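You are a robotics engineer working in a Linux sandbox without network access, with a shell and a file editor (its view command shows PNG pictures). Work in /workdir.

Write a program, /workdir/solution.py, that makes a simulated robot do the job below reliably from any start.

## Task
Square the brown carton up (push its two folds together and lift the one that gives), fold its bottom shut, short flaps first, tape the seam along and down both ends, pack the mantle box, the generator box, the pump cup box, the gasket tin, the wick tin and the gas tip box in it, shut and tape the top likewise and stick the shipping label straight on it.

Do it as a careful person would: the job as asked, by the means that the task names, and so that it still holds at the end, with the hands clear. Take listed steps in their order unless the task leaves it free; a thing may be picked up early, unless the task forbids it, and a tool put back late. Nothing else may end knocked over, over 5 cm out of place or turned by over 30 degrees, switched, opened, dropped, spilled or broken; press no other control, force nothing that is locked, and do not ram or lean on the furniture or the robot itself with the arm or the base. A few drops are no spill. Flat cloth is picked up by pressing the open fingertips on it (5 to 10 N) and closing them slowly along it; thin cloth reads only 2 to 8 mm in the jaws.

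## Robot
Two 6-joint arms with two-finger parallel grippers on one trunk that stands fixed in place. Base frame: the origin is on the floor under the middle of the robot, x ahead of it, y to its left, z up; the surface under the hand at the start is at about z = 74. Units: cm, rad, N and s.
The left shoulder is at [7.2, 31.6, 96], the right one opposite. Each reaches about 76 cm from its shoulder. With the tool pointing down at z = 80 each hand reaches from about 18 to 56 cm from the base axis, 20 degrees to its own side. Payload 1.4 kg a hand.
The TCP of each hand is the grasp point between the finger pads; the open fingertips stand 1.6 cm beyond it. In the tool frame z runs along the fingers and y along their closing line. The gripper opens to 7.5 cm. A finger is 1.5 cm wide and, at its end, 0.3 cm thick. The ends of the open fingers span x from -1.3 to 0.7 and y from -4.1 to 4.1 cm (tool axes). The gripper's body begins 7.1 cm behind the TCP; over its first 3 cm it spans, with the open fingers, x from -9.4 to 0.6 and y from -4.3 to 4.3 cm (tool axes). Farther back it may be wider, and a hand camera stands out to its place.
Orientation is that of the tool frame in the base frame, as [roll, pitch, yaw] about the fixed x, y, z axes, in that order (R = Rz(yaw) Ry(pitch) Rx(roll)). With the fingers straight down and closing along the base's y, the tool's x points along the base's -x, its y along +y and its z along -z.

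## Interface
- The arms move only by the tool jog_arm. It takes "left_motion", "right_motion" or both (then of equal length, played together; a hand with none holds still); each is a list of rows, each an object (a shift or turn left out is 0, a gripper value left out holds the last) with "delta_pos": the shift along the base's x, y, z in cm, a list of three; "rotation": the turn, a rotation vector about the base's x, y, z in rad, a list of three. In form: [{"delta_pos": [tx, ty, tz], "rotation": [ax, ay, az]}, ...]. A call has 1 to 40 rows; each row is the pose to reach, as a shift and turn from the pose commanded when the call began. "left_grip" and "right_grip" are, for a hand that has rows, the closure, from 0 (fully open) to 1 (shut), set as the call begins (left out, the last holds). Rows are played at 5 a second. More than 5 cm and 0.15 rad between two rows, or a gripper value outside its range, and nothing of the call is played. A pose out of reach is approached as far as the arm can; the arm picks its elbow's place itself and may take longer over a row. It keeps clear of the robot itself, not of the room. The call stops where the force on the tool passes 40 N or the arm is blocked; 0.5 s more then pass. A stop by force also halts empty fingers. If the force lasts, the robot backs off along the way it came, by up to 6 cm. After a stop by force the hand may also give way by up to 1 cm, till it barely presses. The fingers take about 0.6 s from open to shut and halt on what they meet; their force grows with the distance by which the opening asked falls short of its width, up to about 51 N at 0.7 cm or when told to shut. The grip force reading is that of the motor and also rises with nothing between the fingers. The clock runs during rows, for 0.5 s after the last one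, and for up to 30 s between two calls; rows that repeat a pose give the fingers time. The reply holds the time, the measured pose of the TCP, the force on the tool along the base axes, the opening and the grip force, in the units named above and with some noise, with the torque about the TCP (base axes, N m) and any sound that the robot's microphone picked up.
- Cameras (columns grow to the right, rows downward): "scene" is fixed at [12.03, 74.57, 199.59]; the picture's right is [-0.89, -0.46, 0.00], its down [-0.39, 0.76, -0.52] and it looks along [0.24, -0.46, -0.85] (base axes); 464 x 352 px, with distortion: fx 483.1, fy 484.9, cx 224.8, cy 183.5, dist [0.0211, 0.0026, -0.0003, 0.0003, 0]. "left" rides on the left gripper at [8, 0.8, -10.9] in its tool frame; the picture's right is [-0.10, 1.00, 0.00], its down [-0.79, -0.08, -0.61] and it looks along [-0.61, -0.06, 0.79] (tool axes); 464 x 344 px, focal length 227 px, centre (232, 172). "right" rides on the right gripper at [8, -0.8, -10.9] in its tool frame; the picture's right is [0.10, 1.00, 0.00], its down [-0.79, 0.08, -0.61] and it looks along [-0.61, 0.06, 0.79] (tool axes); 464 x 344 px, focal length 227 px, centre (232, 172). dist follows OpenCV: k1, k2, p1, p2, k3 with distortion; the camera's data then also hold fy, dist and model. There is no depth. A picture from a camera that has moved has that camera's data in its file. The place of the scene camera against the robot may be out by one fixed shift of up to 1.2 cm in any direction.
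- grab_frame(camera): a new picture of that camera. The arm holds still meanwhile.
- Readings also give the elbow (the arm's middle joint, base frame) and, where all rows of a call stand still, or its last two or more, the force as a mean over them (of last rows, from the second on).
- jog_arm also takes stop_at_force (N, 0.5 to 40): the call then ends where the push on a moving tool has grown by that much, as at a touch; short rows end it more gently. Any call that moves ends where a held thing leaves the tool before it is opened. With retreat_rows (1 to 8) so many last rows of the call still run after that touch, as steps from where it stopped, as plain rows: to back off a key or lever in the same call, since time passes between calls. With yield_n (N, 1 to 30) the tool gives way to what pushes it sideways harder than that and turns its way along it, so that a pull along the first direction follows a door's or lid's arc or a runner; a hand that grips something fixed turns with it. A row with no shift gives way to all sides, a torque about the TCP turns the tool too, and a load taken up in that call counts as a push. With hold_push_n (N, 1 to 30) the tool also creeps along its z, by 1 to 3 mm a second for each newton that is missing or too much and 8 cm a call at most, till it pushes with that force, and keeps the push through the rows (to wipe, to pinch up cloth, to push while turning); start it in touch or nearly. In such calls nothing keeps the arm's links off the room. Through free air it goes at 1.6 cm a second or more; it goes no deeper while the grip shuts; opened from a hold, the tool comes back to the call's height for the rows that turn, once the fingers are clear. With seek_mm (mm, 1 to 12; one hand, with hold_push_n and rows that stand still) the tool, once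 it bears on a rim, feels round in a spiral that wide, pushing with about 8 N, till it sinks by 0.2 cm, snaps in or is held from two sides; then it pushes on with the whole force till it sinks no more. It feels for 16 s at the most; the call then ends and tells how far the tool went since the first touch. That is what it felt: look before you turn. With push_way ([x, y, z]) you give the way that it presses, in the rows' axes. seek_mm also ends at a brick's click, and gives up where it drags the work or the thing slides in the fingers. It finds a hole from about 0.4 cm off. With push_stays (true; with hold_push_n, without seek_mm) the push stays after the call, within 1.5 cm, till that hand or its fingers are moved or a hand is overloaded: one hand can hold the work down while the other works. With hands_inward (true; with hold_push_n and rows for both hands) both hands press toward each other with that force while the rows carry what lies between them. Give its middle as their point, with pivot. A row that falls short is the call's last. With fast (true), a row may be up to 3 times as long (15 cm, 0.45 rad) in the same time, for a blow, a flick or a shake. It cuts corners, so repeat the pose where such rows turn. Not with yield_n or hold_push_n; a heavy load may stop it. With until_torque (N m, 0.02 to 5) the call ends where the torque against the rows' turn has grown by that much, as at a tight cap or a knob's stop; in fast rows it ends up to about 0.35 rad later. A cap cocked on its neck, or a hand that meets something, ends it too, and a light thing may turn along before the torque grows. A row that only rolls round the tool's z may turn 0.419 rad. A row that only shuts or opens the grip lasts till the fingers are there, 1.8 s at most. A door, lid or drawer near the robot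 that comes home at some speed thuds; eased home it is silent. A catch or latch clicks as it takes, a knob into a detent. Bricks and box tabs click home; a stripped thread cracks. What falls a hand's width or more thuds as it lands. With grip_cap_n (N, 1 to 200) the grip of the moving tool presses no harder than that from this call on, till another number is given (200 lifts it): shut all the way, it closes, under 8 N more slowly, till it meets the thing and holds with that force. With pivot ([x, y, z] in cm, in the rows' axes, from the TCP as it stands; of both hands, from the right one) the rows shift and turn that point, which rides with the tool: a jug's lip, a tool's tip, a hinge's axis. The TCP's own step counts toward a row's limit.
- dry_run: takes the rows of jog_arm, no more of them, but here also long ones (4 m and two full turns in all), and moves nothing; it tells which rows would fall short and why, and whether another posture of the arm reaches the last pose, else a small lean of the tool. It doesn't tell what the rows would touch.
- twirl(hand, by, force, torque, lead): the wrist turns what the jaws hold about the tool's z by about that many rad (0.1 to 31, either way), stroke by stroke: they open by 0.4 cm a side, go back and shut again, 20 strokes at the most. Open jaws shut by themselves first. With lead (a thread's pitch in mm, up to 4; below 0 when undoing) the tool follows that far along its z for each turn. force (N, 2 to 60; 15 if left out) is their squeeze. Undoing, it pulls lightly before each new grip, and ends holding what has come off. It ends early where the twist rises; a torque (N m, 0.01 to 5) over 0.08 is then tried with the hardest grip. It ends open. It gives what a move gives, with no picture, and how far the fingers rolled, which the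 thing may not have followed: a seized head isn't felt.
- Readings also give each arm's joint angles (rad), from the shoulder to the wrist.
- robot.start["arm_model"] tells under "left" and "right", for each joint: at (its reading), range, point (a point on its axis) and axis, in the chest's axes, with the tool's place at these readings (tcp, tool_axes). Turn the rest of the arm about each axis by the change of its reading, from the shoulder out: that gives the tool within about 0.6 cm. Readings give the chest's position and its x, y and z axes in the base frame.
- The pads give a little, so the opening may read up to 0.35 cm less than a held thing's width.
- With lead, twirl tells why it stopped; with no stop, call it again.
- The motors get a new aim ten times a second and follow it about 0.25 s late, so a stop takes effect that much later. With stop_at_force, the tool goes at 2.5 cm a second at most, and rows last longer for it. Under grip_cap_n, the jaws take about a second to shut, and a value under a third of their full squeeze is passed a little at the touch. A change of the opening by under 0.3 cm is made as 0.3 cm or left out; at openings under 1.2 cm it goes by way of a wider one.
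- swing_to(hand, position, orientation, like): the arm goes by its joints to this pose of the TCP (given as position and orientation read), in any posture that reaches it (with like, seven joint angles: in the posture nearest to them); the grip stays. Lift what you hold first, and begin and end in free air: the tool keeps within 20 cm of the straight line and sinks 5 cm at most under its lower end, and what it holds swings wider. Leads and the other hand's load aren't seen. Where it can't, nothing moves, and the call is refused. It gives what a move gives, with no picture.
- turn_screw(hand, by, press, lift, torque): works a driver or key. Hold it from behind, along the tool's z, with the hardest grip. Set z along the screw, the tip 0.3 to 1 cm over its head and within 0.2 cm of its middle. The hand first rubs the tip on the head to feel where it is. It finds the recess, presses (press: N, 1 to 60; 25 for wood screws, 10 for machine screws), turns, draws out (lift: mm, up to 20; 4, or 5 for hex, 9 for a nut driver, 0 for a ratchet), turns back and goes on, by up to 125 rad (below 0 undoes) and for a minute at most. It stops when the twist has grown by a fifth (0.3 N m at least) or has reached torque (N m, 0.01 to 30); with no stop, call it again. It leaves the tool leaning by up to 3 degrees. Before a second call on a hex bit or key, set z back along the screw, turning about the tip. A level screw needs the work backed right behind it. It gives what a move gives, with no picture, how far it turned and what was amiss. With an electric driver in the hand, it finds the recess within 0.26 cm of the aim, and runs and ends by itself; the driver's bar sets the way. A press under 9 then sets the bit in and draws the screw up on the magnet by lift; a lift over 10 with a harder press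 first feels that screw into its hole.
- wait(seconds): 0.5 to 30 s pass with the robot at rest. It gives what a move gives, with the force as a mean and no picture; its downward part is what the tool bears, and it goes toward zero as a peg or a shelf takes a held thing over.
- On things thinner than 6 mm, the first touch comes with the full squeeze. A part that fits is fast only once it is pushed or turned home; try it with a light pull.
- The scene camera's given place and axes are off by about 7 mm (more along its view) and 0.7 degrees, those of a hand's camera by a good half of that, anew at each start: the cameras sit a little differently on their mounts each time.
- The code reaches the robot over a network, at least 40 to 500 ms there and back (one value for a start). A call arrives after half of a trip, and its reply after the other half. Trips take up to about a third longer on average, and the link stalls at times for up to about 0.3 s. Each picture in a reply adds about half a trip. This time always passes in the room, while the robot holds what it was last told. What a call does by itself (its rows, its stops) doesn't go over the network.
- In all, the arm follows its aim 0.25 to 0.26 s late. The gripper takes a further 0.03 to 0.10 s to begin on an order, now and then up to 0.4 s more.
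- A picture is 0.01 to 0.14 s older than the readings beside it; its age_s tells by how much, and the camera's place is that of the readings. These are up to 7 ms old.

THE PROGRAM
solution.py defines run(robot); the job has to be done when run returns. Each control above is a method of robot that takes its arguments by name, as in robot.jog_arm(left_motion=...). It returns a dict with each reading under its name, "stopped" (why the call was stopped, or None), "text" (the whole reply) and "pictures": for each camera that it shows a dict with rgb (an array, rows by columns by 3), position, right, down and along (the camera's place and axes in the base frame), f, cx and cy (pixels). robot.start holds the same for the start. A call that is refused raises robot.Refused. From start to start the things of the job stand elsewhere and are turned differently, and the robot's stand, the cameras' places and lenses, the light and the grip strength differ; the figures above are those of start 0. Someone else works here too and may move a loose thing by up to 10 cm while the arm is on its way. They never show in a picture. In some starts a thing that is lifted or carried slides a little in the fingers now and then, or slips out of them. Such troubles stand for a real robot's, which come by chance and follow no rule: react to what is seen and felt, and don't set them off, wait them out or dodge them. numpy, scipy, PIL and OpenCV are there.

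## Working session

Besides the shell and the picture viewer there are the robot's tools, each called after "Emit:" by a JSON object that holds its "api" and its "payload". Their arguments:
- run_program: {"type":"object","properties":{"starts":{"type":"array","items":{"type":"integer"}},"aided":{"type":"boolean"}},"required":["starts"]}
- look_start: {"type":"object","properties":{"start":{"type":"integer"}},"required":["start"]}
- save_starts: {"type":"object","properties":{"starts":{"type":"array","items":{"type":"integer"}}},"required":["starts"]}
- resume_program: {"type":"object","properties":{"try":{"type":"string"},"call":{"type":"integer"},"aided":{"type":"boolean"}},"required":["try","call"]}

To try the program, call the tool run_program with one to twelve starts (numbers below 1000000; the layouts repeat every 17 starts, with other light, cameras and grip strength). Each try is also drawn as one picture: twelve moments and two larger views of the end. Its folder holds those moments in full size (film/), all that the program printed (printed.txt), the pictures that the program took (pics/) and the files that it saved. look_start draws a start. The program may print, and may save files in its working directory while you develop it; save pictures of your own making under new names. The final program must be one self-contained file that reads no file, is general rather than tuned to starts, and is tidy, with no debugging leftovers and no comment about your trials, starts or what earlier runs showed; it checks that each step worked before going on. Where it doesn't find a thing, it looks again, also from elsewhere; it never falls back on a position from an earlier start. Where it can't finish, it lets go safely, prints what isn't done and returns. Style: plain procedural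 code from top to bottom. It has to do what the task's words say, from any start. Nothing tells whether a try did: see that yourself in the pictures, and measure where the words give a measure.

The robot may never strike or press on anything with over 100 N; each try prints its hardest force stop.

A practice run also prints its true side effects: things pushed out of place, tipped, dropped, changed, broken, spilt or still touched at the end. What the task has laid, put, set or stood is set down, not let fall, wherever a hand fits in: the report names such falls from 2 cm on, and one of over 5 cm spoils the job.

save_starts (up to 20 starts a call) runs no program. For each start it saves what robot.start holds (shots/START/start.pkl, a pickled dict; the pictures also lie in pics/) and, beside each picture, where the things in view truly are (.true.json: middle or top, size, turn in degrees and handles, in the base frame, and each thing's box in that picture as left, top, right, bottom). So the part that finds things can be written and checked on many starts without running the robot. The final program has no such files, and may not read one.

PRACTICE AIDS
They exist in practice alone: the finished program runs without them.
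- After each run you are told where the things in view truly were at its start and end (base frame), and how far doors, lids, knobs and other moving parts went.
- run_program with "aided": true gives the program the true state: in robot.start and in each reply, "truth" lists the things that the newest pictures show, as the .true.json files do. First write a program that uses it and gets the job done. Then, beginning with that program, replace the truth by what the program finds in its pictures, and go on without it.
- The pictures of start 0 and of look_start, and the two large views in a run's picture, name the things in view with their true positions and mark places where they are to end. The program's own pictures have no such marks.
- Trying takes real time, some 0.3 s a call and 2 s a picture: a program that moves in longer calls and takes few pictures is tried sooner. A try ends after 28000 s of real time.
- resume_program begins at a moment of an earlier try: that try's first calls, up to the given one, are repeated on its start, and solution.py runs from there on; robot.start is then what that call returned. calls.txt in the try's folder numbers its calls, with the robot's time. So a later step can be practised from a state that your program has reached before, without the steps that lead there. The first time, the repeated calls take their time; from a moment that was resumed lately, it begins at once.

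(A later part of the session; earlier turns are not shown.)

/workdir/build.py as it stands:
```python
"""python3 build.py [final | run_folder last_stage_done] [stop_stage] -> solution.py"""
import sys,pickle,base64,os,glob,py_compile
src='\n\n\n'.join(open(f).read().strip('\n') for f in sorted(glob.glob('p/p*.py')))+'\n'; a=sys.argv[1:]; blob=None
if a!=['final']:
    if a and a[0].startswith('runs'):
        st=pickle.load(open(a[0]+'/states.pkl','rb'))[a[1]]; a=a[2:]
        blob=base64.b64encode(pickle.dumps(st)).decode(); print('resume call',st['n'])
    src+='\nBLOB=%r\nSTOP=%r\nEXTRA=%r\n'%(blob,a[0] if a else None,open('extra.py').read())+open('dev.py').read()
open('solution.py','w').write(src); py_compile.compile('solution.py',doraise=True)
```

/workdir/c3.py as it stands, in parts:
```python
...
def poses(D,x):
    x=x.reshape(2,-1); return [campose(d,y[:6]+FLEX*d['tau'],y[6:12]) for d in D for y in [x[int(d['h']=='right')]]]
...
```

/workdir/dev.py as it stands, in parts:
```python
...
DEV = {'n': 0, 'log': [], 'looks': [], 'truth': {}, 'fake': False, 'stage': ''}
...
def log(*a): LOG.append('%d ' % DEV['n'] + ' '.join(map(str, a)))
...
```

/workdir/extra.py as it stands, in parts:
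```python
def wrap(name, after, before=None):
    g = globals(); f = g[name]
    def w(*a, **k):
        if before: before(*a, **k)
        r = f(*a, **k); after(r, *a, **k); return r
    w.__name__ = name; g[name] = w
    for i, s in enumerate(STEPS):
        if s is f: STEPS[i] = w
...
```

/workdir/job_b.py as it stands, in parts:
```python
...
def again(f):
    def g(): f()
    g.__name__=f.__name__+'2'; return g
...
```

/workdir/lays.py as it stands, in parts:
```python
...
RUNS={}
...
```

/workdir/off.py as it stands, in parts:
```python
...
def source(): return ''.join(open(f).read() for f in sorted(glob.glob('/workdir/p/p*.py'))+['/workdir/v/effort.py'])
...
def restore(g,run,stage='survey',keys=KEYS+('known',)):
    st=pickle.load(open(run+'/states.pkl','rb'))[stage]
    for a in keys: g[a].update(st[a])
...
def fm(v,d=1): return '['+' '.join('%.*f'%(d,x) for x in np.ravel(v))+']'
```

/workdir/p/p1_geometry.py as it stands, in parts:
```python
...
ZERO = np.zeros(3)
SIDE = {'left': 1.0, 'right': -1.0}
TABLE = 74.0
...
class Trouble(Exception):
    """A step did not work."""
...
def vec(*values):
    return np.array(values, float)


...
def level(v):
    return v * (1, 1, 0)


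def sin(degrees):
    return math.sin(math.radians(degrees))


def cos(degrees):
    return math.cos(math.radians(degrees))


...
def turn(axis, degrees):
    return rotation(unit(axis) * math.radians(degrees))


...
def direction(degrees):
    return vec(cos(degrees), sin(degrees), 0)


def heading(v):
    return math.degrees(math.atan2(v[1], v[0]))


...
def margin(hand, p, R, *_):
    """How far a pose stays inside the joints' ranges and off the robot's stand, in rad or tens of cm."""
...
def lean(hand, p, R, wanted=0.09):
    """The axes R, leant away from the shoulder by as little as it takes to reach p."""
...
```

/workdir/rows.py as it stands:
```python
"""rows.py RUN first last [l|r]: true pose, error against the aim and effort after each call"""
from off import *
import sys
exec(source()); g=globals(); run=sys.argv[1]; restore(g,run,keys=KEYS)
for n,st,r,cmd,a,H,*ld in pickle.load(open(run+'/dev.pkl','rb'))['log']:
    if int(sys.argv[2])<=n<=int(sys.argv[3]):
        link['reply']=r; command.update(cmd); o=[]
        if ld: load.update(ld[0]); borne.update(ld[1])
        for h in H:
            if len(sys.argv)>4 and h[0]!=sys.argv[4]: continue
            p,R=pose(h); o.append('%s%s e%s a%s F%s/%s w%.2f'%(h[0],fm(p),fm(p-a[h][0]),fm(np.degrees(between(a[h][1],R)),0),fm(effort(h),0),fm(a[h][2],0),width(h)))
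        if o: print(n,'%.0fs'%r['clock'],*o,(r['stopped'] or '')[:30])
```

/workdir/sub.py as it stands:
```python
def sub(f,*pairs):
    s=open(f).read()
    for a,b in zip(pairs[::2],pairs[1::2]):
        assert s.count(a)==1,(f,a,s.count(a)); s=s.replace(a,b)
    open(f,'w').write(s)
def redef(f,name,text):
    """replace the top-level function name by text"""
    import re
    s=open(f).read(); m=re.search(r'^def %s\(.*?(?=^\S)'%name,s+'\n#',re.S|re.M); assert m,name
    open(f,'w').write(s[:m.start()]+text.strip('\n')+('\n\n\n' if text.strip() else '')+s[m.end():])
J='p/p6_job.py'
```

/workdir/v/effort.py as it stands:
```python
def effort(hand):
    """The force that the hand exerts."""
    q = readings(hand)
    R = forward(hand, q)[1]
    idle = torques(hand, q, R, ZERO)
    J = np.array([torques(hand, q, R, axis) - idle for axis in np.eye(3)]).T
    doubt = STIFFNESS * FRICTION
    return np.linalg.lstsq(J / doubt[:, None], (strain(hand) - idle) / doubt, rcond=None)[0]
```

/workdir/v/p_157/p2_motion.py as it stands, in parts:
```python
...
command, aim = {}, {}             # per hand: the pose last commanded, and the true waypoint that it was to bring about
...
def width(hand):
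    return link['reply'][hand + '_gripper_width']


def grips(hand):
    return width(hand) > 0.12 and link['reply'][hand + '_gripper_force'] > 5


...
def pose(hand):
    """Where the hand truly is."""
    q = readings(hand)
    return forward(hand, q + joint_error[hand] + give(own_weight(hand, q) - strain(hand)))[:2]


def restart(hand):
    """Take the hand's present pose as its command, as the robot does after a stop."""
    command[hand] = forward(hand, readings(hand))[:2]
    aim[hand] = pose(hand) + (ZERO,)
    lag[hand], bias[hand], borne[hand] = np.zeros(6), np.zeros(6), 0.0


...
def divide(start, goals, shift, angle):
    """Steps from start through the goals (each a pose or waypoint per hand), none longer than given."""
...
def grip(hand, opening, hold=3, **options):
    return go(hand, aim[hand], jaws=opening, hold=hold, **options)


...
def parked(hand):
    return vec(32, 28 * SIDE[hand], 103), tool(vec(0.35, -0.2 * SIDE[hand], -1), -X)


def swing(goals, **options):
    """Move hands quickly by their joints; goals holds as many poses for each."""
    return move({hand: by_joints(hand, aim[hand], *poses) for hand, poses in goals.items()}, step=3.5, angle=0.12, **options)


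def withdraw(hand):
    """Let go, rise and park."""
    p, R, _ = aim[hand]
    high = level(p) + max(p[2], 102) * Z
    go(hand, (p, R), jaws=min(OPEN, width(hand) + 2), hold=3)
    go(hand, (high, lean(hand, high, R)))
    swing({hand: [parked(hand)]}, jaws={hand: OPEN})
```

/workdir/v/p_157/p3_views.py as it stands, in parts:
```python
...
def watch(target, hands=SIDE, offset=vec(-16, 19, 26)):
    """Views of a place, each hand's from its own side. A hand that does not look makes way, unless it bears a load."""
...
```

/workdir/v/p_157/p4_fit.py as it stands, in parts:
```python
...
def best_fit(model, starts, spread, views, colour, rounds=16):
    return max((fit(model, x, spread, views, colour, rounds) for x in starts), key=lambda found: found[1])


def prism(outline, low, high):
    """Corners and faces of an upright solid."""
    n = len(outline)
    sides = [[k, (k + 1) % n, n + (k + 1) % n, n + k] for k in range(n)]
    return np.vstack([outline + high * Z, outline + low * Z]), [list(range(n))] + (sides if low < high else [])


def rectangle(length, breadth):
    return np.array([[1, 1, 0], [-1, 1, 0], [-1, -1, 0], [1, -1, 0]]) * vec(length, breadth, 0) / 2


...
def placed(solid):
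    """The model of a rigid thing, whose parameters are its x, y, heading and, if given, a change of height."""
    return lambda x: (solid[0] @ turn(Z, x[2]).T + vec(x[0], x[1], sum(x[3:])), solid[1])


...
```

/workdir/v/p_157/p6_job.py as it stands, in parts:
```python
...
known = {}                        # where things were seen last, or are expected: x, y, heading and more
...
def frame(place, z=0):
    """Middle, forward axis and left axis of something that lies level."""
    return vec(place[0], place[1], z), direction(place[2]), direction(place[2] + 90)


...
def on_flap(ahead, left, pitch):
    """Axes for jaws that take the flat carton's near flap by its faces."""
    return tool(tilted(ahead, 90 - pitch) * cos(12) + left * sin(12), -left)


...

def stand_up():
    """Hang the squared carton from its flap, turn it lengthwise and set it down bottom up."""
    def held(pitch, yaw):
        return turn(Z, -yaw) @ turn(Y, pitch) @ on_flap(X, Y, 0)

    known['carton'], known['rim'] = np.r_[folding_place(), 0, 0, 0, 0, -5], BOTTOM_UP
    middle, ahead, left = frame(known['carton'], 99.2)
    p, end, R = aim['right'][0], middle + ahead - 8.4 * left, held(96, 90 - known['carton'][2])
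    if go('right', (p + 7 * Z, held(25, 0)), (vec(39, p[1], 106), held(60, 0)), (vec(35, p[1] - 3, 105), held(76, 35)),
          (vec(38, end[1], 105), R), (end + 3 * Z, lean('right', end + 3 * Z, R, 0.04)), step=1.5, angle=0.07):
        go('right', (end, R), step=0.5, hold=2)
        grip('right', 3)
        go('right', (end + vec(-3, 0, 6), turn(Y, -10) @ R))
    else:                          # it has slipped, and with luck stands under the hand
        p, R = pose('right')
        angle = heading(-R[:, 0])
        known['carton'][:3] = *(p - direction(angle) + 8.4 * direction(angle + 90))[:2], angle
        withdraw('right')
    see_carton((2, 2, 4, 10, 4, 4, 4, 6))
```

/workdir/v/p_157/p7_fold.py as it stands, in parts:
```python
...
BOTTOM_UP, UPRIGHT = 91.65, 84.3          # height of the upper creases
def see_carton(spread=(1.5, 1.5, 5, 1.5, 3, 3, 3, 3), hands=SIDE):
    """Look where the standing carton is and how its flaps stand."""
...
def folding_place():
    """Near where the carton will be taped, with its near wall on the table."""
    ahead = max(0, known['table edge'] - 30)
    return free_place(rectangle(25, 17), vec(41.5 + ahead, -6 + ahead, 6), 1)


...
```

```bash
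cd /workdir && sed -n 175,215p p/p1_geometry.py; cat p/p4_fit.py; grep -n 'def open_carton' -A32 p/p5_things.py; grep -n 'def watch' -A22 p/p3_views.py
```

```text
               *(np.hypot(np.maximum(parts[:, 0] - 14.7, 0), np.maximum(parts[:, 2] - 85, 0)) - (4.3, 6.3, 5.4)))


def margin(hand, p, R, *_):
    """How far a pose stays inside the joints' ranges and off the robot's stand, in rad or tens of cm."""
    q = inverse(hand, p, R)
    read = q - joint_error[hand]
    joints = np.minimum(np.minimum(q, read) - LOW, HIGH - np.maximum(q, read))
    joints[2] *= 0.25 if joints[2] > 0 else 1
    return min(joints.min(), stand_room(hand, read) / 10)


def lean(hand, p, R, wanted=0.09):
    """The axes R, leant away from the shoulder by as little as it takes to reach p."""
    axis, options = cross(outward(hand, p), Z), []
    for angle in range(0, 62, 2):
        room = margin(hand, p, turn(axis, angle) @ R)
        options.append((min(room, wanted) - 0.0015 * angle, angle))
        if room > wanted:
            break
    return turn(axis, max(options)[1]) @ R




# ---------------------------------------------------------------- finding things

HUES = {'tan': (57, 24, 0.16), 'red': (5, 24, 0.25), 'blue': (-125, 45, 0.13), 'green': (135, 35, 0.14),
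        'yellow': (81, 11, 0.55), 'orange': (60, 20, 0.62)}          # hue, its tolerance, least saturation


def ramp(values, middle, span):
    return np.clip((values - middle) / span + 0.5, 0, 1)


def tones(view):
    return np.log(cv2.GaussianBlur(view['rgb'].astype(np.float32), (0, 0), 0.7) + 8)


def balance(views):
    """Take each camera's colour cast from the greys that fill most of its pictures."""
    for hand in SIDE:
        chroma = -np.diff(np.vstack([tones(view)[view['free'] > 0][::11] for view in views if view['hand'] == hand]))
        for radius in (0.25, 0.15, 0.1, 0.08, 0.08):
            white[hand] = np.median(chroma[np.linalg.norm(chroma - white[hand], axis=1) < radius], axis=0)


def colour_map(view, colour):
    """How well each pixel has the colour, from 0 to 1."""
    if view.get('map for') != colour:
        tone = tones(view)
        a, b = np.moveaxis(-np.diff(tone) - white[view['hand']].astype(np.float32), 2, 0)
        saturation = np.hypot(a, b)
        if colour in HUES:
            hue, tolerance, least = HUES[colour]
            off = np.abs(wrapped(np.degrees(np.arctan2(b, a)) - hue))
            likeness = ramp(saturation, least, 0.6 * least) * ramp(-off, -tolerance, 0.6 * tolerance)
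        else:
            wood = tone[..., 1][colour_map(view, 'tan') * view['free'] > 0.5]
            light = tone[..., 1] - (np.percentile(wood, 65) if len(wood) > 500 else np.median(tone[..., 1]))
            shade = {'white': ramp(light, 0.22, 0.15), 'black': ramp(-light, 0.4, 0.3), 'plain': 1}[colour]
            likeness = ramp(-saturation, -0.16, 0.1) * shade
        view['map'], view['map for'] = likeness, colour
    return view['map']


def edge_maps(view, colour, blur):
    """The slope of the colour's map, and the strength of any edges by twice their direction."""
    if 'edges' not in view:
        tone = tones(view)
        planes = np.dstack([tone.mean(2), -1.5 * np.diff(tone)])
        dx, dy = (cv2.Sobel(planes, -1, i, 1 - i, scale=1 / 8) for i in (1, 0))
        doubled = np.dstack([(dx * dx - dy * dy).sum(2), 2 * (dx * dy).sum(2)])
        size = np.linalg.norm(doubled, axis=2, keepdims=True) ** 0.5
        view['edges'] = doubled / (size + 0.01) / (size + 0.07)
    if view.get('maps for') != (colour, blur):
        slopes = [cv2.Sobel(colour_map(view, colour), -1, i, 1 - i, scale=1 / 8) for i in (1, 0)]
        maps = np.dstack(slopes + [0.35 * view['edges']]) * view['free'][..., None]
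        view['maps'], view['maps for'] = cv2.GaussianBlur(maps, (0, 0), blur) * np.float32(2.5 * math.hypot(blur, 1)), (colour, blur)
    return view['maps']


def covered(rays, corners, faces, before=np.inf):
    """Which rays meet one of the faces before so many of their lengths; all as seen from the camera."""
    hidden = np.zeros(len(rays), bool)
    for face in faces:
        v = corners[face]
        sides = np.cross(v, np.roll(v, -1, 0))
        normal = sides.sum(0)
        depth = normal @ v[0]
        hidden |= (rays @ sides.T * depth > 0).all(1) & (abs(depth) < before * np.abs(rays @ normal) + 1e-9)
    return hidden


def spots_along(corners, edges, count):
    """About so many points on the edges: for each its two corners, and how far it lies from the first to the second."""
    lengths = [np.linalg.norm(corners[i] - corners[j]) for i, j in edges]
    spots = [(i, j, (k + 0.5) / n) for (i, j), length in zip(edges, lengths)
             for n in [math.ceil(count * length / sum(lengths))] for k in range(n)]
    return [np.array(column) for column in zip(*spots)]


def support(shapes, faces, spots, views, colour, blur):
    """How well the views bear out the edges of each of some like shapes, which is about 1 at best."""
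    first, second, part = spots
    along = shapes[:, second] - shapes[:, first]
    points = shapes[:, first] + along * part[:, None]
    scores, count = np.zeros(len(shapes)), len(part) / 8
    for view in views:
        place = view['camera'][0]
        rays, corners = points[0] - place, shapes[0] - place
        seen = (sample(view['free'], project(view['camera'], points[:1]))[0] > 0) & ~covered(rays, corners, faces, 0.985)
        if seen.sum() < 5:
            continue
        across = np.cross(along[0, seen], rays[seen])
        across *= 0.008 * np.linalg.norm(rays[seen], axis=1, keepdims=True) / np.linalg.norm(across, axis=1, keepdims=True)
        inward = 1.0 * covered(rays[seen] + across, corners, faces) - covered(rays[seen] - across, corners, faces)
        pixels = project(view['camera'], points[:, seen])
        tangent = project(view['camera'], points[:, seen] + 0.01 * along[:, seen]) - pixels
        dx, dy = np.moveaxis(tangent / (np.linalg.norm(tangent, axis=2, keepdims=True) + 1e-9), 2, 0)
        maps = np.moveaxis(sample(edge_maps(view, colour, blur), pixels), 2, 0)
        scores += (inward * (maps[0] * dy - maps[1] * dx) + maps[2] * (dy * dy - dx * dx) - 2 * maps[3] * dx * dy).sum(1) / 2
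        count += seen.sum()
    return scores / count


def fit(model, x, spread, views, colour, rounds=16):
    """Fit a model, which maps parameters to corners and faces, to the views. Gives the parameters and their support."""
    x, scatter, random = np.array(x, float), np.diag(np.square(spread)), np.random.default_rng(0)
    prior = x.copy()
    corners, faces = model(x)
    spots = spots_along(corners, sorted({tuple(sorted(pair)) for face in faces for pair in zip(face, face[1:] + face[:1])}), 220)
    for blur in np.repeat([5, 3, 1.7, 0.8], rounds // 4):
        tries = np.vstack([x, random.multivariate_normal(x, scatter, 50 + 25 * len(x))])
        scores = support(np.array([model(one)[0] for one in tries]), faces, spots, views, colour, blur)
        scores -= 0.004 * (((tries - prior) / spread) ** 2).sum(1)
        best = tries[np.argsort(-scores)[:len(tries) // 10]]
        scatter = 0.3 * scatter + 0.7 * (best - x).T @ (best - x) / len(best)
        x = best.mean(0)
    return x, scores.max()


def best_fit(model, starts, spread, views, colour, rounds=16):
    return max((fit(model, x, spread, views, colour, rounds) for x in starts), key=lambda found: found[1])


def prism(outline, low, high):
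    """Corners and faces of an upright solid."""
    n = len(outline)
    sides = [[k, (k + 1) % n, n + (k + 1) % n, n + k] for k in range(n)]
    return np.vstack([outline + high * Z, outline + low * Z]), [list(range(n))] + (sides if low < high else [])


def rectangle(length, breadth):
    return np.array([[1, 1, 0], [-1, 1, 0], [-1, -1, 0], [1, -1, 0]]) * vec(length, breadth, 0) / 2


def circle(diameter):
    return np.array([[cos(angle), sin(angle), 0] for angle in range(0, 360, 24)]) * diameter / 2


def joined(*solids):
    starts = np.cumsum([0] + [len(corners) for corners, _ in solids])
    return (np.vstack([corners for corners, _ in solids]),
            [[start + k for k in face] for start, (_, faces) in zip(starts, solids) for face in faces])


def placed(solid):
    """The model of a rigid thing, whose parameters are its x, y, heading and, if given, a change of height."""
    return lambda x: (solid[0] @ turn(Z, x[2]).T + vec(x[0], x[1], sum(x[3:])), solid[1])


CELL = 0.4
GRID = np.dstack(np.meshgrid(np.arange(14, 90, CELL), np.arange(-76, 76, CELL), [0], indexing='ij'))


def overhead(views, colour, height):
    """How well each cell of the grid has the colour, supposing that it lies at the height."""
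    total, weight = 0, 0.05
    points = GRID + height * Z
    for view in views:
        pixels, sight = project(view['camera'], points), view['camera'][0] - points
        steep = sample(view['free'], pixels) * (sight[..., 2] / np.linalg.norm(sight, axis=2)) ** 4
        total, weight = total + steep * sample(colour_map(view, colour), pixels), weight + steep
    return (total / weight).astype(np.float32)


def likeliest(plan, outline, headings, allowed=1, rim=1.6):
    """Where and how turned an outline or a solid covers most of a plan, and least around it: x, y and heading."""
    corners, faces = outline if isinstance(outline, tuple) else prism(outline, 0, 0)
    reach = math.ceil((np.linalg.norm(level(corners), axis=1).max() + rim) / CELL) + 2
    best = []
    for angle in headings:
        inner = np.zeros((2 * reach + 1,) * 2, np.uint8)
        cells = (corners @ turn(Z, angle).T)[:, 1::-1] / CELL + reach
        for face in faces:
            cv2.fillPoly(inner, [cells[face].round().astype(np.int32)], 1)
        around = (cv2.distanceTransform(1 - inner, cv2.DIST_L2, 3) < rim / CELL) & (inner == 0)
        response = cv2.filter2D(plan, -1, inner / inner.sum() - around / around.sum(), borderType=cv2.BORDER_CONSTANT) * allowed
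        best.append((*GRID.reshape(-1, 3)[response.argmax(), :2], angle, response.max()))
    return np.array(max(best, key=lambda one: one[3]))
67:def open_carton(rim, shut=False):
68-    """The model of a standing carton: its x, y, heading and shear, and how far its far, near, left and right flaps are folded."""
69-    def model(x):
70-        ahead, left = direction(x[2]), direction(x[2] + 90 + x[3])
71-        corners, faces = prism(vec(x[0], x[1], 0) + rectangle(22.6, 15.6)[:, :2] @ (ahead, left), TABLE, rim)
72-        flaps = []
73-        for (i, j), angle, drop in zip(((3, 0), (1, 2), (0, 1), (2, 3)), x[4:], (CARD, CARD, 0, 0)):
74-            along = unit(corners[j] - corners[i])
75-            inward = cross(Z, along)
76-            a, b = corners[[i, j]] + 0.15 * inward - drop * Z + np.outer((0.3 + drop, -0.3 - drop), along)
77-            reach = FLAP * (Z * cos(angle) + inward * sin(angle))
78-            flaps.append((np.array([a, b, b + reach, a + reach]), [[0, 1, 2, 3]]))
79-        return joined((corners, faces[1:]), *flaps[2 * shut:])
80-    return model
122:def watch(target, hands=SIDE, offset=vec(-16, 19, 26)):
123-    """Views of a place, each hand's from its own side. A hand that does not look makes way, unless it bears a load."""
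124-    goals = {hand: [parked(hand)] for hand in SIDE if not load[hand][0]}
125-    goals.update({hand: [viewpoint(hand, target, offset * (1, SIDE[hand], 1))] for hand in hands})
126-    swing(goals, jaws=dict.fromkeys(hands, OPEN), hold=3)
127-    views = [look(hand) for hand in hands]
128-    for hand in goals:
129-        if np.abs(inverse(hand, *command[hand]) - readings(hand))[:3].max() > 0.03:
130-            realign(hand)
131-    return views
132-
133-
134-def adopt(errors):
135-    """Set the errors of both arms. The readings are true, or nearly so, at one mark on the table."""
136-    for hand, values in zip(SIDE, errors.reshape(2, -1)):
137-        joint_error[hand], mount_error[hand], base_error[hand] = values[:6], values[6:12], ZERO
138-        mark = MARK * (1, SIDE[hand], 1)
139-        q = inverse(hand, mark, tool(-Z, -X))
140-        base_error[hand] = mark + values[12:] - forward(hand, q + values[:6] + give(own_weight(hand, q)))[0]
141-
142-
143-def calibrate(views):
144-    """Find the errors of the joints' readings and of the cameras' mounts from how the views agree."""
```

```bash
cd /workdir && cat lays.py; cat > t_su.py <<'EOF'
import off,pickle,glob,numpy as np
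from off import fm
from lays import RUNS
g={}
exec(off.source(),g); globals().update(g)
def held(pitch, yaw): return turn(Z, -yaw) @ turn(Y, pitch) @ on_flap(X, Y, 0)
for l in (1,3,10,12,16):
    run=RUNS[l]; off.restore(g,run,'square_up',off.KEYS+('known','aim'))
    p=g['aim']['right'][0]; fp=g['folding_place']()
    print(l,'hand',fm(p),'fold place',fm(fp),'edge %.0f sheet %.0f'%(g['known']['table edge'],g['known']['sheet']))
    for pitch,yaw,z in ((25,0,96.5),(45,0,102),(60,0,104.5),(70,0,105),(80,0,104.5),(80,30,104.5),(90,0,103),(90,45,103),(96,84,102)):
        xs=[x for x in np.arange(28,60,0.5) if margin('right',vec(x,p[1],z),held(pitch,yaw))>0.04]
        print('  ',pitch,yaw,z,(min(xs),max(xs)) if xs else None,end='')
    print()
EOF
python3 t_su.py
```

```text
import glob,re
RUNS={}
for r in sorted(glob.glob('/workdir/runs/14[39]_*')+glob.glob('/workdir/runs/156_*')+glob.glob('/workdir/runs/13[4-7]_*')[::-1],key=lambda r:r.split('/')[-1][:3]):
    import pickle,os
    if os.path.exists(r+'/states.pkl') and 'survey' in pickle.load(open(r+'/states.pkl','rb')): RUNS[int(r.split('start')[1])%17]=r
1 hand [40.7 -2.3 91.1] fold place [46.2 -1.3 6.0] edge 35 sheet 80
   25 0 96.5 (np.float64(28.0), np.float64(59.5))   45 0 102 (np.float64(28.0), np.float64(59.5))   60 0 104.5 (np.float64(28.0), np.float64(53.5))   70 0 105 (np.float64(28.0), np.float64(47.5))   80 0 104.5 (np.float64(28.0), np.float64(40.0))   80 30 104.5 (np.float64(28.0), np.float64(37.0))   90 0 103 (np.float64(28.0), np.float64(34.0))   90 45 103 (np.float64(28.0), np.float64(36.5))   96 84 102 (np.float64(28.0), np.float64(40.5))
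3 hand [40.9 -1.3 91.1] fold place [41.5 -6.0 6.0] edge 20 sheet 66
   25 0 96.5 (np.float64(28.0), np.float64(59.5))   45 0 102 (np.float64(28.0), np.float64(59.5))   60 0 104.5 (np.float64(28.0), np.float64(52.5))   70 0 105 (np.float64(28.0), np.float64(46.5))   80 0 104.5 (np.float64(28.0), np.float64(39.0))   80 30 104.5 (np.float64(28.0), np.float64(34.5))   90 0 103 (np.float64(28.0), np.float64(33.0))   90 45 103 (np.float64(28.0), np.float64(35.5))   96 84 102 (np.float64(28.0), np.float64(40.0))
10 hand [41.1 -5.0 91.1] fold place [44.9 -2.6 6.0] edge 33 sheet 74
   25 0 96.5 (np.float64(28.0), np.float64(59.5))   45 0 102 (np.float64(28.0), np.float64(59.5))   60 0 104.5 (np.float64(28.0), np.float64(53.0))   70 0 105 (np.float64(28.0), np.float64(46.5))   80 0 104.5 (np.float64(28.0), np.float64(37.5))   80 30 104.5 (np.float64(28.0), np.float64(34.0))   90 0 103 (np.float64(28.0), np.float64(29.5))   90 45 103 (np.float64(28.0), np.float64(33.5))   96 84 102 (np.float64(28.0), np.float64(38.5))
12 hand [41.4 2.9 91.1] fold place [42.5 -3.5 6.0] edge 31 sheet 75
   25 0 96.5 (np.float64(28.0), np.float64(59.5))   45 0 102 (np.float64(28.0), np.float64(58.5))   60 0 104.5 (np.float64(28.0), np.float64(48.0))   70 0 105 (np.float64(28.0), np.float64(41.5))   80 0 104.5 (np.float64(28.0), np.float64(33.0))   80 30 104.5 None   90 0 103 None   90 45 103 (np.float64(28.0), np.float64(29.0))   96 84 102 (np.float64(28.0), np.float64(34.5))
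16 hand [41.3 -1.2 91.1] fold place [41.5 -6.0 6.0] edge 22 sheet 65
   25 0 96.5 (np.float64(28.0), np.float64(59.5))   45 0 102 (np.float64(28.0), np.float64(59.5))   60 0 104.5 (np.float64(28.0), np.float64(54.0))   70 0 105 (np.float64(28.0), np.float64(48.0))   80 0 104.5 (np.float64(28.0), np.float64(41.0))   80 30 104.5 (np.float64(28.0), np.float64(38.0))   90 0 103 (np.float64(28.0), np.float64(35.0))   90 45 103 (np.float64(28.0), np.float64(37.5))   96 84 102 (np.float64(28.0), np.float64(42.0))
```

```bash
cd /workdir && cat > t_su.py <<'EOF'
import off,pickle,glob,numpy as np
from off import fm
from lays import RUNS
g={}
exec(off.source(),g); globals().update(g)
def held(pitch, yaw): return turn(Z, -yaw) @ turn(Y, pitch) @ on_flap(X, Y, 0)
for l in (1,12):
    run=RUNS[l]; off.restore(g,run,'square_up',off.KEYS+('known','aim'))
    p=g['aim']['right'][0]; fp=g['folding_place']()
    print(l,'hand',fm(p),'fold place',fm(fp),'edge %.0f sheet %.0f'%(g['known']['table edge'],g['known']['sheet']))
    for pitch in (55,65,72,78,84,90,96):
        print('  pitch',pitch,end=': ')
        for yaw in (0,20,40,60,84):
            t=pitch-6; off_=7.8*sin(t)-12.5*cos(t); z=74+25*sin(t)+15.7*cos(t)+1.8; y=fp[1]-off_*sin(yaw)
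            xs=[x for x in np.arange(28,60,0.5) if margin('right',vec(x,y,z),held(pitch,yaw))>0.03]
            print(' y%d hand %.0f com %.0f |'%(yaw,max(xs),max(xs)-off_*cos(yaw)) if xs else ' none |',end='')
        print(' z %.1f'%z)
EOF
python3 t_su.py; python3 rows.py runs/160_start129 60 68 r | cut -c1-200; grep -n 'mon\|truth' -m5 extra.py; cat extra.py | head -40
```

```text
1 hand [40.7 -2.3 91.1] fold place [46.2 -1.3 6.0] edge 35 sheet 80
  pitch 55:  y0 hand 55 com 57 | y20 hand 49 com 51 | none | none | none | z 105.0
  pitch 65:  y0 hand 49 com 49 | y20 hand 46 com 45 | none | none | none | z 105.3
  pitch 72:  y0 hand 45 com 43 | y20 hand 42 com 41 | y40 hand 36 com 34 | none | none | z 105.0
  pitch 78:  y0 hand 42 com 38 | y20 hand 40 com 37 | y40 hand 38 com 35 | none | none | z 104.4
  pitch 84:  y0 hand 38 com 33 | y20 hand 39 com 34 | y40 hand 39 com 35 | y60 hand 38 com 35 | y84 hand 32 com 31 | z 103.5
  pitch 90:  y0 hand 35 com 29 | y20 hand 38 com 32 | y40 hand 40 com 36 | y60 hand 42 com 38 | y84 hand 42 com 41 | z 102.3
  pitch 96:  y0 hand 32 com 25 | y20 hand 38 com 30 | y40 hand 42 com 36 | y60 hand 44 com 41 | y84 hand 46 com 46 | z 100.8
12 hand [41.4 2.9 91.1] fold place [42.5 -3.5 6.0] edge 31 sheet 75
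  pitch 55:  y0 hand 56 com 59 | y20 hand 51 com 53 | y40 hand 38 com 39 | none | none | z 105.0
  pitch 65:  y0 hand 50 com 50 | y20 hand 47 com 47 | y40 hand 37 com 37 | none | none | z 105.3
  pitch 72:  y0 hand 46 com 44 | y20 hand 44 com 42 | y40 hand 38 com 36 | none | none | z 105.0
  pitch 78:  y0 hand 42 com 38 | y20 hand 42 com 38 | y40 hand 38 com 36 | y60 hand 30 com 29 | none | z 104.4
  pitch 84:  y0 hand 38 com 33 | y20 hand 40 com 35 | y40 hand 40 com 36 | y60 hand 38 com 35 | y84 hand 32 com 32 | z 103.5
  pitch 90:  y0 hand 35 com 29 | y20 hand 38 com 32 | y40 hand 40 com 36 | y60 hand 42 com 38 | y84 hand 42 com 41 | z 102.3
  pitch 96:  y0 hand 32 com 25 | y20 hand 38 com 30 | y40 hand 42 com 36 | y60 hand 44 com 40 | y84 hand 46 com 46 | z 100.8
60 137s r[41.1 -3.4 88.5] e[-0.2 -0.9 -2.2] a[-3 3 -1] F[-1 1 -7]/[2 1 -10] w0.31 
61 144s r[40.7 2.7 85.5] e[-0.6 -1.4 -2.7] a[-5 3 -1] F[0 1 -4]/[0 0 -7] w0.28 
62 146s r[41.3 -5.5 90.7] e[-0.0 -0.4 -0.4] a[-1 1 -1] F[1 1 1]/[0 0 0] w0.25 
63 155s r[40.2 -11.2 103.7] e[-6.5 -0.3 1.5] a[-3 5 -0] F[0 1 2]/[0 0 0] w0.25 
64 157s r[45.9 -11.2 102.6] e[-0.8 -0.3 0.4] a[-1 1 -0] F[2 1 -1]/[0 0 0] w0.25 
65 159s r[47.0 -10.5 102.5] e[0.3 0.4 3.3] a[3 -5 0] F[0 0 -7]/[0 0 0] w0.25 
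66 161s r[46.9 -10.5 99.7] e[0.2 0.4 0.5] a[1 -1 0] F[0 -0 -1]/[0 0 0] w3.04 
67 162s r[43.9 -10.6 104.9] e[0.2 0.3 -0.3] a[0 -0 0] F[-1 -1 1]/[0 0 0] w3.04 
68 166s r[32.3 -17.9 113.4] e[0.1 -0.1 0.2] a[-0 -1 -0] F[-0 0 -0]/[0 0 0] w7.50 
10:    T = DEV['truth'] if T is None else T; up = known.get('rim', 92) < 88; end = 'top' if up else 'bottom'
20:    o = DEV['truth'].get('brown carton inside'); log('flat', fm(r), '%.2f' % SC[0], 'true', o and fm(np.r_[(o['top'] + turn(Z, o['yaw']) @ vec(7.5, 4.45, 0))[:2], o['yaw'] + 90]))
33:    o = (T or DEV['truth']).get('red tape gun')
51:    T = DEV['truth']; t, z = true_carton()
55:wrap('fit_item', lambda r, n, *a: DEV['stage'] == 'pack' and log('item', n[:4], fm(r[0]), '%.2f' % r[1], n in DEV['truth'] and fm(np.r_[DEV['truth'][n]['centre'], DEV['truth'][n]['yaw']])))
def wrap(name, after, before=None):
    g = globals(); f = g[name]
    def w(*a, **k):
        if before: before(*a, **k)
        r = f(*a, **k); after(r, *a, **k); return r
    w.__name__ = name; g[name] = w
    for i, s in enumerate(STEPS):
        if s is f: STEPS[i] = w
def true_carton(T=None):
    T = DEV['truth'] if T is None else T; up = known.get('rim', 92) < 88; end = 'top' if up else 'bottom'
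    now = lambda n: T.get('brown carton ' + n, {}).get('now', np.nan)
    t = now('left wall'); t = 180 - now('back wall') if np.isnan(t) else t; sh = (t - 90) * (-1 if up else 1)
    fl = [now('%s %s flap' % (k, end)) for k in (('right', 'left') if up else ('left', 'right')) + ('front', 'back')]
    if 'brown carton' not in T: return np.r_[np.nan, np.nan, np.nan, sh, fl], np.nan
    o = T['brown carton']; yaw = wrapped(o['yaw'], 180); c = np.array(o['centre']) - 7.67 * direction(yaw + 90 + np.nan_to_num(sh))
    return np.r_[c[:2], yaw, sh, fl], c[2]
SC = [0]
for n in ('fit', 'best_fit'): wrap(n, lambda r, *a, **k: SC.__setitem__(0, r[1]))
def _flat(r):
    o = DEV['truth'].get('brown carton inside'); log('flat', fm(r), '%.2f' % SC[0], 'true', o and fm(np.r_[(o['top'] + turn(Z, o['yaw']) @ vec(7.5, 4.45, 0))[:2], o['yaw'] + 90]))
wrap('see_flat', _flat)
def _carton(r, *a, **k):
    if LOG[-1].startswith('%d carton' % DEV['n']): LOG.pop()
    r = known['carton']; DEV['keep'](); t, z = true_carton(); log('carton', fm(r[:2]), fm(r[2:], 0), '%.2f' % SC[0], 'true', fm(t[:2]), fm(t[2:], 0), 'z%.1f' % z)
wrap('see_carton', _carton); wrap('see_flap', _carton)
def PEEK(tag=''):
    peek(tag)
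def peek(tag=''):
    link['robot'].grab_frame(camera='scene'); t, z = true_carton(); log('peek', tag, fm(t[:2]), fm(t[2:], 0), 'z%.1f' % z, 'w%.2f' % width('right'))
for n in ('fold_far_flap', 'fold_flap', 'crease_flap', 'lead', 'slide_to'): wrap(n, lambda r, *a: None, lambda *a, n=n: log('>', n, a[0] if a else ''))
def true_gun(T=None):
    from scipy.optimize import least_squares
    o = (T or DEV['truth']).get('red tape gun')
    if not o: return None
    c = np.array(o['centre']); v = np.array(o['handles'][0]) - c
    if o['tilt'] < 8: G = turn(Z, o['yaw'])
    else:
        f0 = turn(-Y, -10.6) @ -unit(v); f0 = unit(f0 - (f0 @ direction(100)) * direction(100)); s0 = -direction(100); G0 = np.array([f0, cross(s0, f0), s0]).T
        def res(r):
            G = rotation(r) @ G0
```

```bash
cd /workdir && cat sub.py; cat > e_1.py <<'EOF'
from sub import sub, redef
redef('p/p6_job.py','stand_up','''def hang_up():
    """Hang the squared carton from its flap, turn it lengthwise and set it down bottom up. Tells whether it stayed in the fingers."""
    def held(pitch, yaw):
        return turn(Z, -yaw) @ turn(Y, pitch) @ on_flap(X, Y, 0)

    known['carton'], known['rim'] = np.r_[folding_place(), 0, 0, 0, 0, -5], BOTTOM_UP
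    middle, ahead, left = frame(known['carton'], 99.2)
    p, end, R = aim['right'][0], middle + ahead - 8.4 * left, held(96, 90 - known['carton'][2])
    x, y = min(46, known['sheet'] - 19), min(p[1], middle[1])          # as far out over the table as the arm reaches
    way = [(p + 7 * Z, held(25, 0)), (vec(x, y, 105.5), held(55, 0)), (vec(min(x, 45), y, 106), held(67, 0)),
           (vec(38.5, y - 1.5, 105), held(77, 20)), (vec(37.5, (y + end[1]) / 2 - 1, 104), held(87, 45)), (vec(40, end[1], 103.5), R)]
    if not go('right', *way, (end + 3 * Z, lean('right', end + 3 * Z, R, 0.04)), step=1.5, angle=0.07):
        return False
    go('right', (end, R), step=0.5, hold=2)
    grip('right', 3)
    go('right', (end + vec(-3, 0, 6), turn(Y, -10) @ R))
    return True


def see_dropped(p, angle):
    """Look how the carton, dropped from a hand at p, has come to rest. Gives its place if it lies on its side."""
    views = [view for offset in (vec(-15, 24, 30), vec(-4, 27, 32)) for view in watch(level(p) + 88 * Z, SIDE, offset)]
    spots = [p[:2] + (direction(angle) * along)[:2] for along in (-10, -4, 2, 8)]
    standing = best_fit(open_carton(BOTTOM_UP), [np.r_[spot, angle + 90, -10, 0, 0, 0, 0] for spot in spots],
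                        (3, 3, 10, 10, 1, 1, 1, 1), views, 'tan', 20)
    lying = best_fit(lying_carton, [np.r_[spot, angle, -10] for spot in spots], (3, 3, 10, 12), views, 'tan', 20)
    known['carton'] = standing[0]
    return lying[0] if lying[1] > max(standing[1], 0.15) else None


def grip_lying(place):
    """Take the lying carton by its upper flap again. Tells whether that worked."""
    _, ahead, left = frame(place)
    edge = lying_carton(place)[0][1:3].mean(0) + 1.5 * left
    for pitch in range(4, 36, 4):
        R = on_flap(ahead, left, pitch)
        way = [(edge - 4 * ahead + 9 * Z, on_flap(ahead, left, pitch + 20)), (edge - 4 * ahead + 0.04 * pitch * Z, R), (edge + 0.3 * ahead, R)]
        if all(margin('right', *waypoint) > 0.04 for waypoint in way):
            swing({'right': way[:1], 'left': [parked('left')]}, jaws={'right': 6})
            go('right', *way[1:], step=0.8, hold=2)
            grip('right', 0, hold=5)
            return 0.12 < width('right') < 0.45 or not go('right', *way[::-1], jaws=6, step=0.8)
    raise Trouble('the fallen carton is out of reach')


def stand_up():
    for _ in range(5):
        if grips('right') and hang_up():
            break
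        p, R = pose('right')
        withdraw('right')
        place = see_dropped(p, heading(-R[:, 0]) - 90 - 12)
        if place is None:
            break
        grip_lying(place)
    else:
        raise Trouble('the carton keeps slipping from the fingers')
    see_carton((2, 2, 4, 10, 4, 4, 4, 6))
''')
sub('p/p5_things.py','def open_carton(','''def lying_carton(x):
    """The model of the squared carton on its long wall: that wall's x, y and heading, and the shear."""
    floor = placed(prism(rectangle(25.1, 22.6), TABLE, TABLE))(x[:3])[0]
    rise = 15.6 * (Z * cos(x[3]) + direction(x[2] + 90) * sin(x[3]))
    return np.vstack([floor + rise, floor]), [[0, 1, 2, 3], [4, 5, 6, 7], [0, 1, 5, 4], [2, 3, 7, 6]]


def open_carton(''')
EOF
cp -r p v/p_159 && python3 e_1.py && cat > t_su.py <<'EOF'
import off,pickle,glob,numpy as np
from off import fm
from lays import RUNS
g={}
exec(off.source(),g); globals().update(g)
for pitch,yaw in ((25,0),(60,0),(80,30),(96,84)):
    R=turn(Z, -yaw) @ turn(Y, pitch) @ on_flap(X, Y, 0); print(pitch,yaw,'%.0f'%(heading(-R[:,0])-90))
for l in range(17):
    run=RUNS[l]; off.restore(g,run,'square_up',off.KEYS+('known','aim'))
    out=[]
    def go(hand,*w,**k):
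        steps=divide(g['aim'],[{hand:(*x,ZERO)[:3]} for x in w],1.5,0.07); out.extend([min(margin(hand,*s[hand]) for s in steps),len(steps)]); out.append(fm([margin(hand,*x) for x in w],2)); return False
    g['go']=go; g['hang_up'](); print(l,'hand',fm(g['aim']['right'][0]),fm(g['known']['carton'][:2]),'%.2f'%out[0],out[1:])
EOF
python3 t_su.py
```

```text
def sub(f,*pairs):
    s=open(f).read()
    for a,b in zip(pairs[::2],pairs[1::2]):
        assert s.count(a)==1,(f,a,s.count(a)); s=s.replace(a,b)
    open(f,'w').write(s)
def redef(f,name,text):
    """replace the top-level function name by text"""
    import re
    s=open(f).read(); m=re.search(r'^def %s\(.*?(?=^\S)'%name,s+'\n#',re.S|re.M); assert m,name
    open(f,'w').write(s[:m.start()]+text.strip('\n')+('\n\n\n' if text.strip() else '')+s[m.end():])
J='p/p6_job.py'
25 0 11
60 0 6
80 30 -28
96 84 -85
0 hand [40.8 -1.7 91.1] [41.5 -6.0] 0.14 [42, '[0.22 0.28 0.19 0.19 0.14 0.18 0.17]']
1 hand [40.7 -2.3 91.1] [46.2 -1.3] 0.04 [45, '[0.22 0.24 0.14 0.12 0.08 0.13 0.04]']Traceback (most recent call last):
  File "/workdir/t_su.py", line 9, in <module>
    run=RUNS[l]; off.restore(g,run,'square_up',off.KEYS+('known','aim'))
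        ~~~~^^^
KeyError: 2
```

```bash
cd /workdir && python3 - <<'EOF'
from sub import sub
sub('p/p6_job.py',"heading(-R[:, 0]) - 90 - 12)","heading(-R[:, 0]) - 93)")
EOF
sed -i 's/for l in range(17):/for l in sorted(RUNS):/' t_su.py && python3 t_su.py | tail -16 | cut -c1-120
cp v/extra_base.py extra.py; cat >> extra.py <<'EOF'
_play = play; DROP = [True]
def play(poses, jaws, options):
    if DEV['stage'] == 'stand_up' and DROP[0] and len(poses) > 30:
        DROP[0] = False; k = 5 + int(known['gun'][0] * 1000) % 32
        _play(poses[:k], jaws, options); _play([poses[k]] * 3, {'right': 1.6}, {}); restart('right'); restart('left')
        log('dropped at row', k, 'of', len(poses), fm(pose('right')[0])); return False
    return _play(poses, jaws, options)
def _dropped(r, *a):
    T = DEV['truth']; o = T.get('brown carton'); log('dropped', 'lying' if r is not None else 'standing', fm(r if r is not None else known['carton'][:4]), fm(SCS[-2:], 2), 'true', o and (o['centre'], o['yaw'], o['tilt']), [T[k]['now'] for k in ('brown carton left wall', 'brown carton back wall') if k in T]); DEV['keep']()
SCS = []
wrap('best_fit', lambda r, *a, **k: SCS.append(r[1]))
wrap('see_dropped', _dropped)
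wrap('grip_lying', lambda r, *a: log('regrip', r, width('right')))
EOF
python3 build.py true_up
```

```text
0 hand [40.8 -1.7 91.1] [41.5 -6.0] 0.14 [42, '[0.22 0.28 0.19 0.19 0.14 0.18 0.17]']
1 hand [40.7 -2.3 91.1] [46.2 -1.3] 0.04 [45, '[0.22 0.24 0.14 0.12 0.08 0.13 0.04]']
3 hand [40.9 -1.3 91.1] [41.5 -6.0] 0.13 [42, '[0.23 0.27 0.19 0.18 0.13 0.17 0.17]']
4 hand [40.2 -0.7 91.1] [41.5 -6.0] 0.08 [42, '[0.23 0.26 0.18 0.13 0.08 0.11 0.10]']
5 hand [40.7 -0.7 91.1] [41.5 -6.0] 0.15 [42, '[0.22 0.28 0.20 0.20 0.15 0.18 0.18]']
6 hand [40.6 -1.1 91.1] [41.5 -6.0] 0.13 [42, '[0.23 0.27 0.19 0.18 0.13 0.16 0.15]']
7 hand [41.6 -1.1 91.1] [41.5 -6.0] 0.12 [42, '[0.23 0.27 0.19 0.18 0.12 0.16 0.15]']
8 hand [40.4 -1.4 91.1] [41.5 -6.0] 0.14 [42, '[0.22 0.28 0.20 0.19 0.14 0.17 0.17]']
9 hand [40.8 -0.8 91.1] [41.5 -6.0] 0.12 [42, '[0.23 0.27 0.19 0.17 0.12 0.15 0.14]']
10 hand [41.1 -5.0 91.1] [44.9 -2.6] -0.01 [44, '[0.21 0.24 0.14 0.05 -0.01 0.02 0.06]']
11 hand [40.6 -1.2 91.1] [41.5 -6.0] 0.12 [42, '[0.23 0.27 0.19 0.17 0.12 0.15 0.14]']
12 hand [41.4 2.9 91.1] [42.5 -3.5] 0.06 [43, '[0.27 0.24 0.15 0.11 0.07 0.11 0.06]']
13 hand [41.3 -0.9 91.1] [42.4 -5.1] 0.14 [42, '[0.23 0.28 0.20 0.19 0.14 0.18 0.16]']
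14 hand [40.8 -1.2 91.1] [41.7 -5.8] 0.14 [42, '[0.22 0.28 0.20 0.19 0.14 0.18 0.17]']
15 hand [40.8 -1.6 91.1] [43.2 -4.3] 0.11 [43, '[0.22 0.26 0.18 0.16 0.12 0.17 0.11]']
16 hand [41.3 -1.2 91.1] [41.5 -6.0] 0.17 [42, '[0.22 0.29 0.21 0.22 0.17 0.20 0.21]']
```

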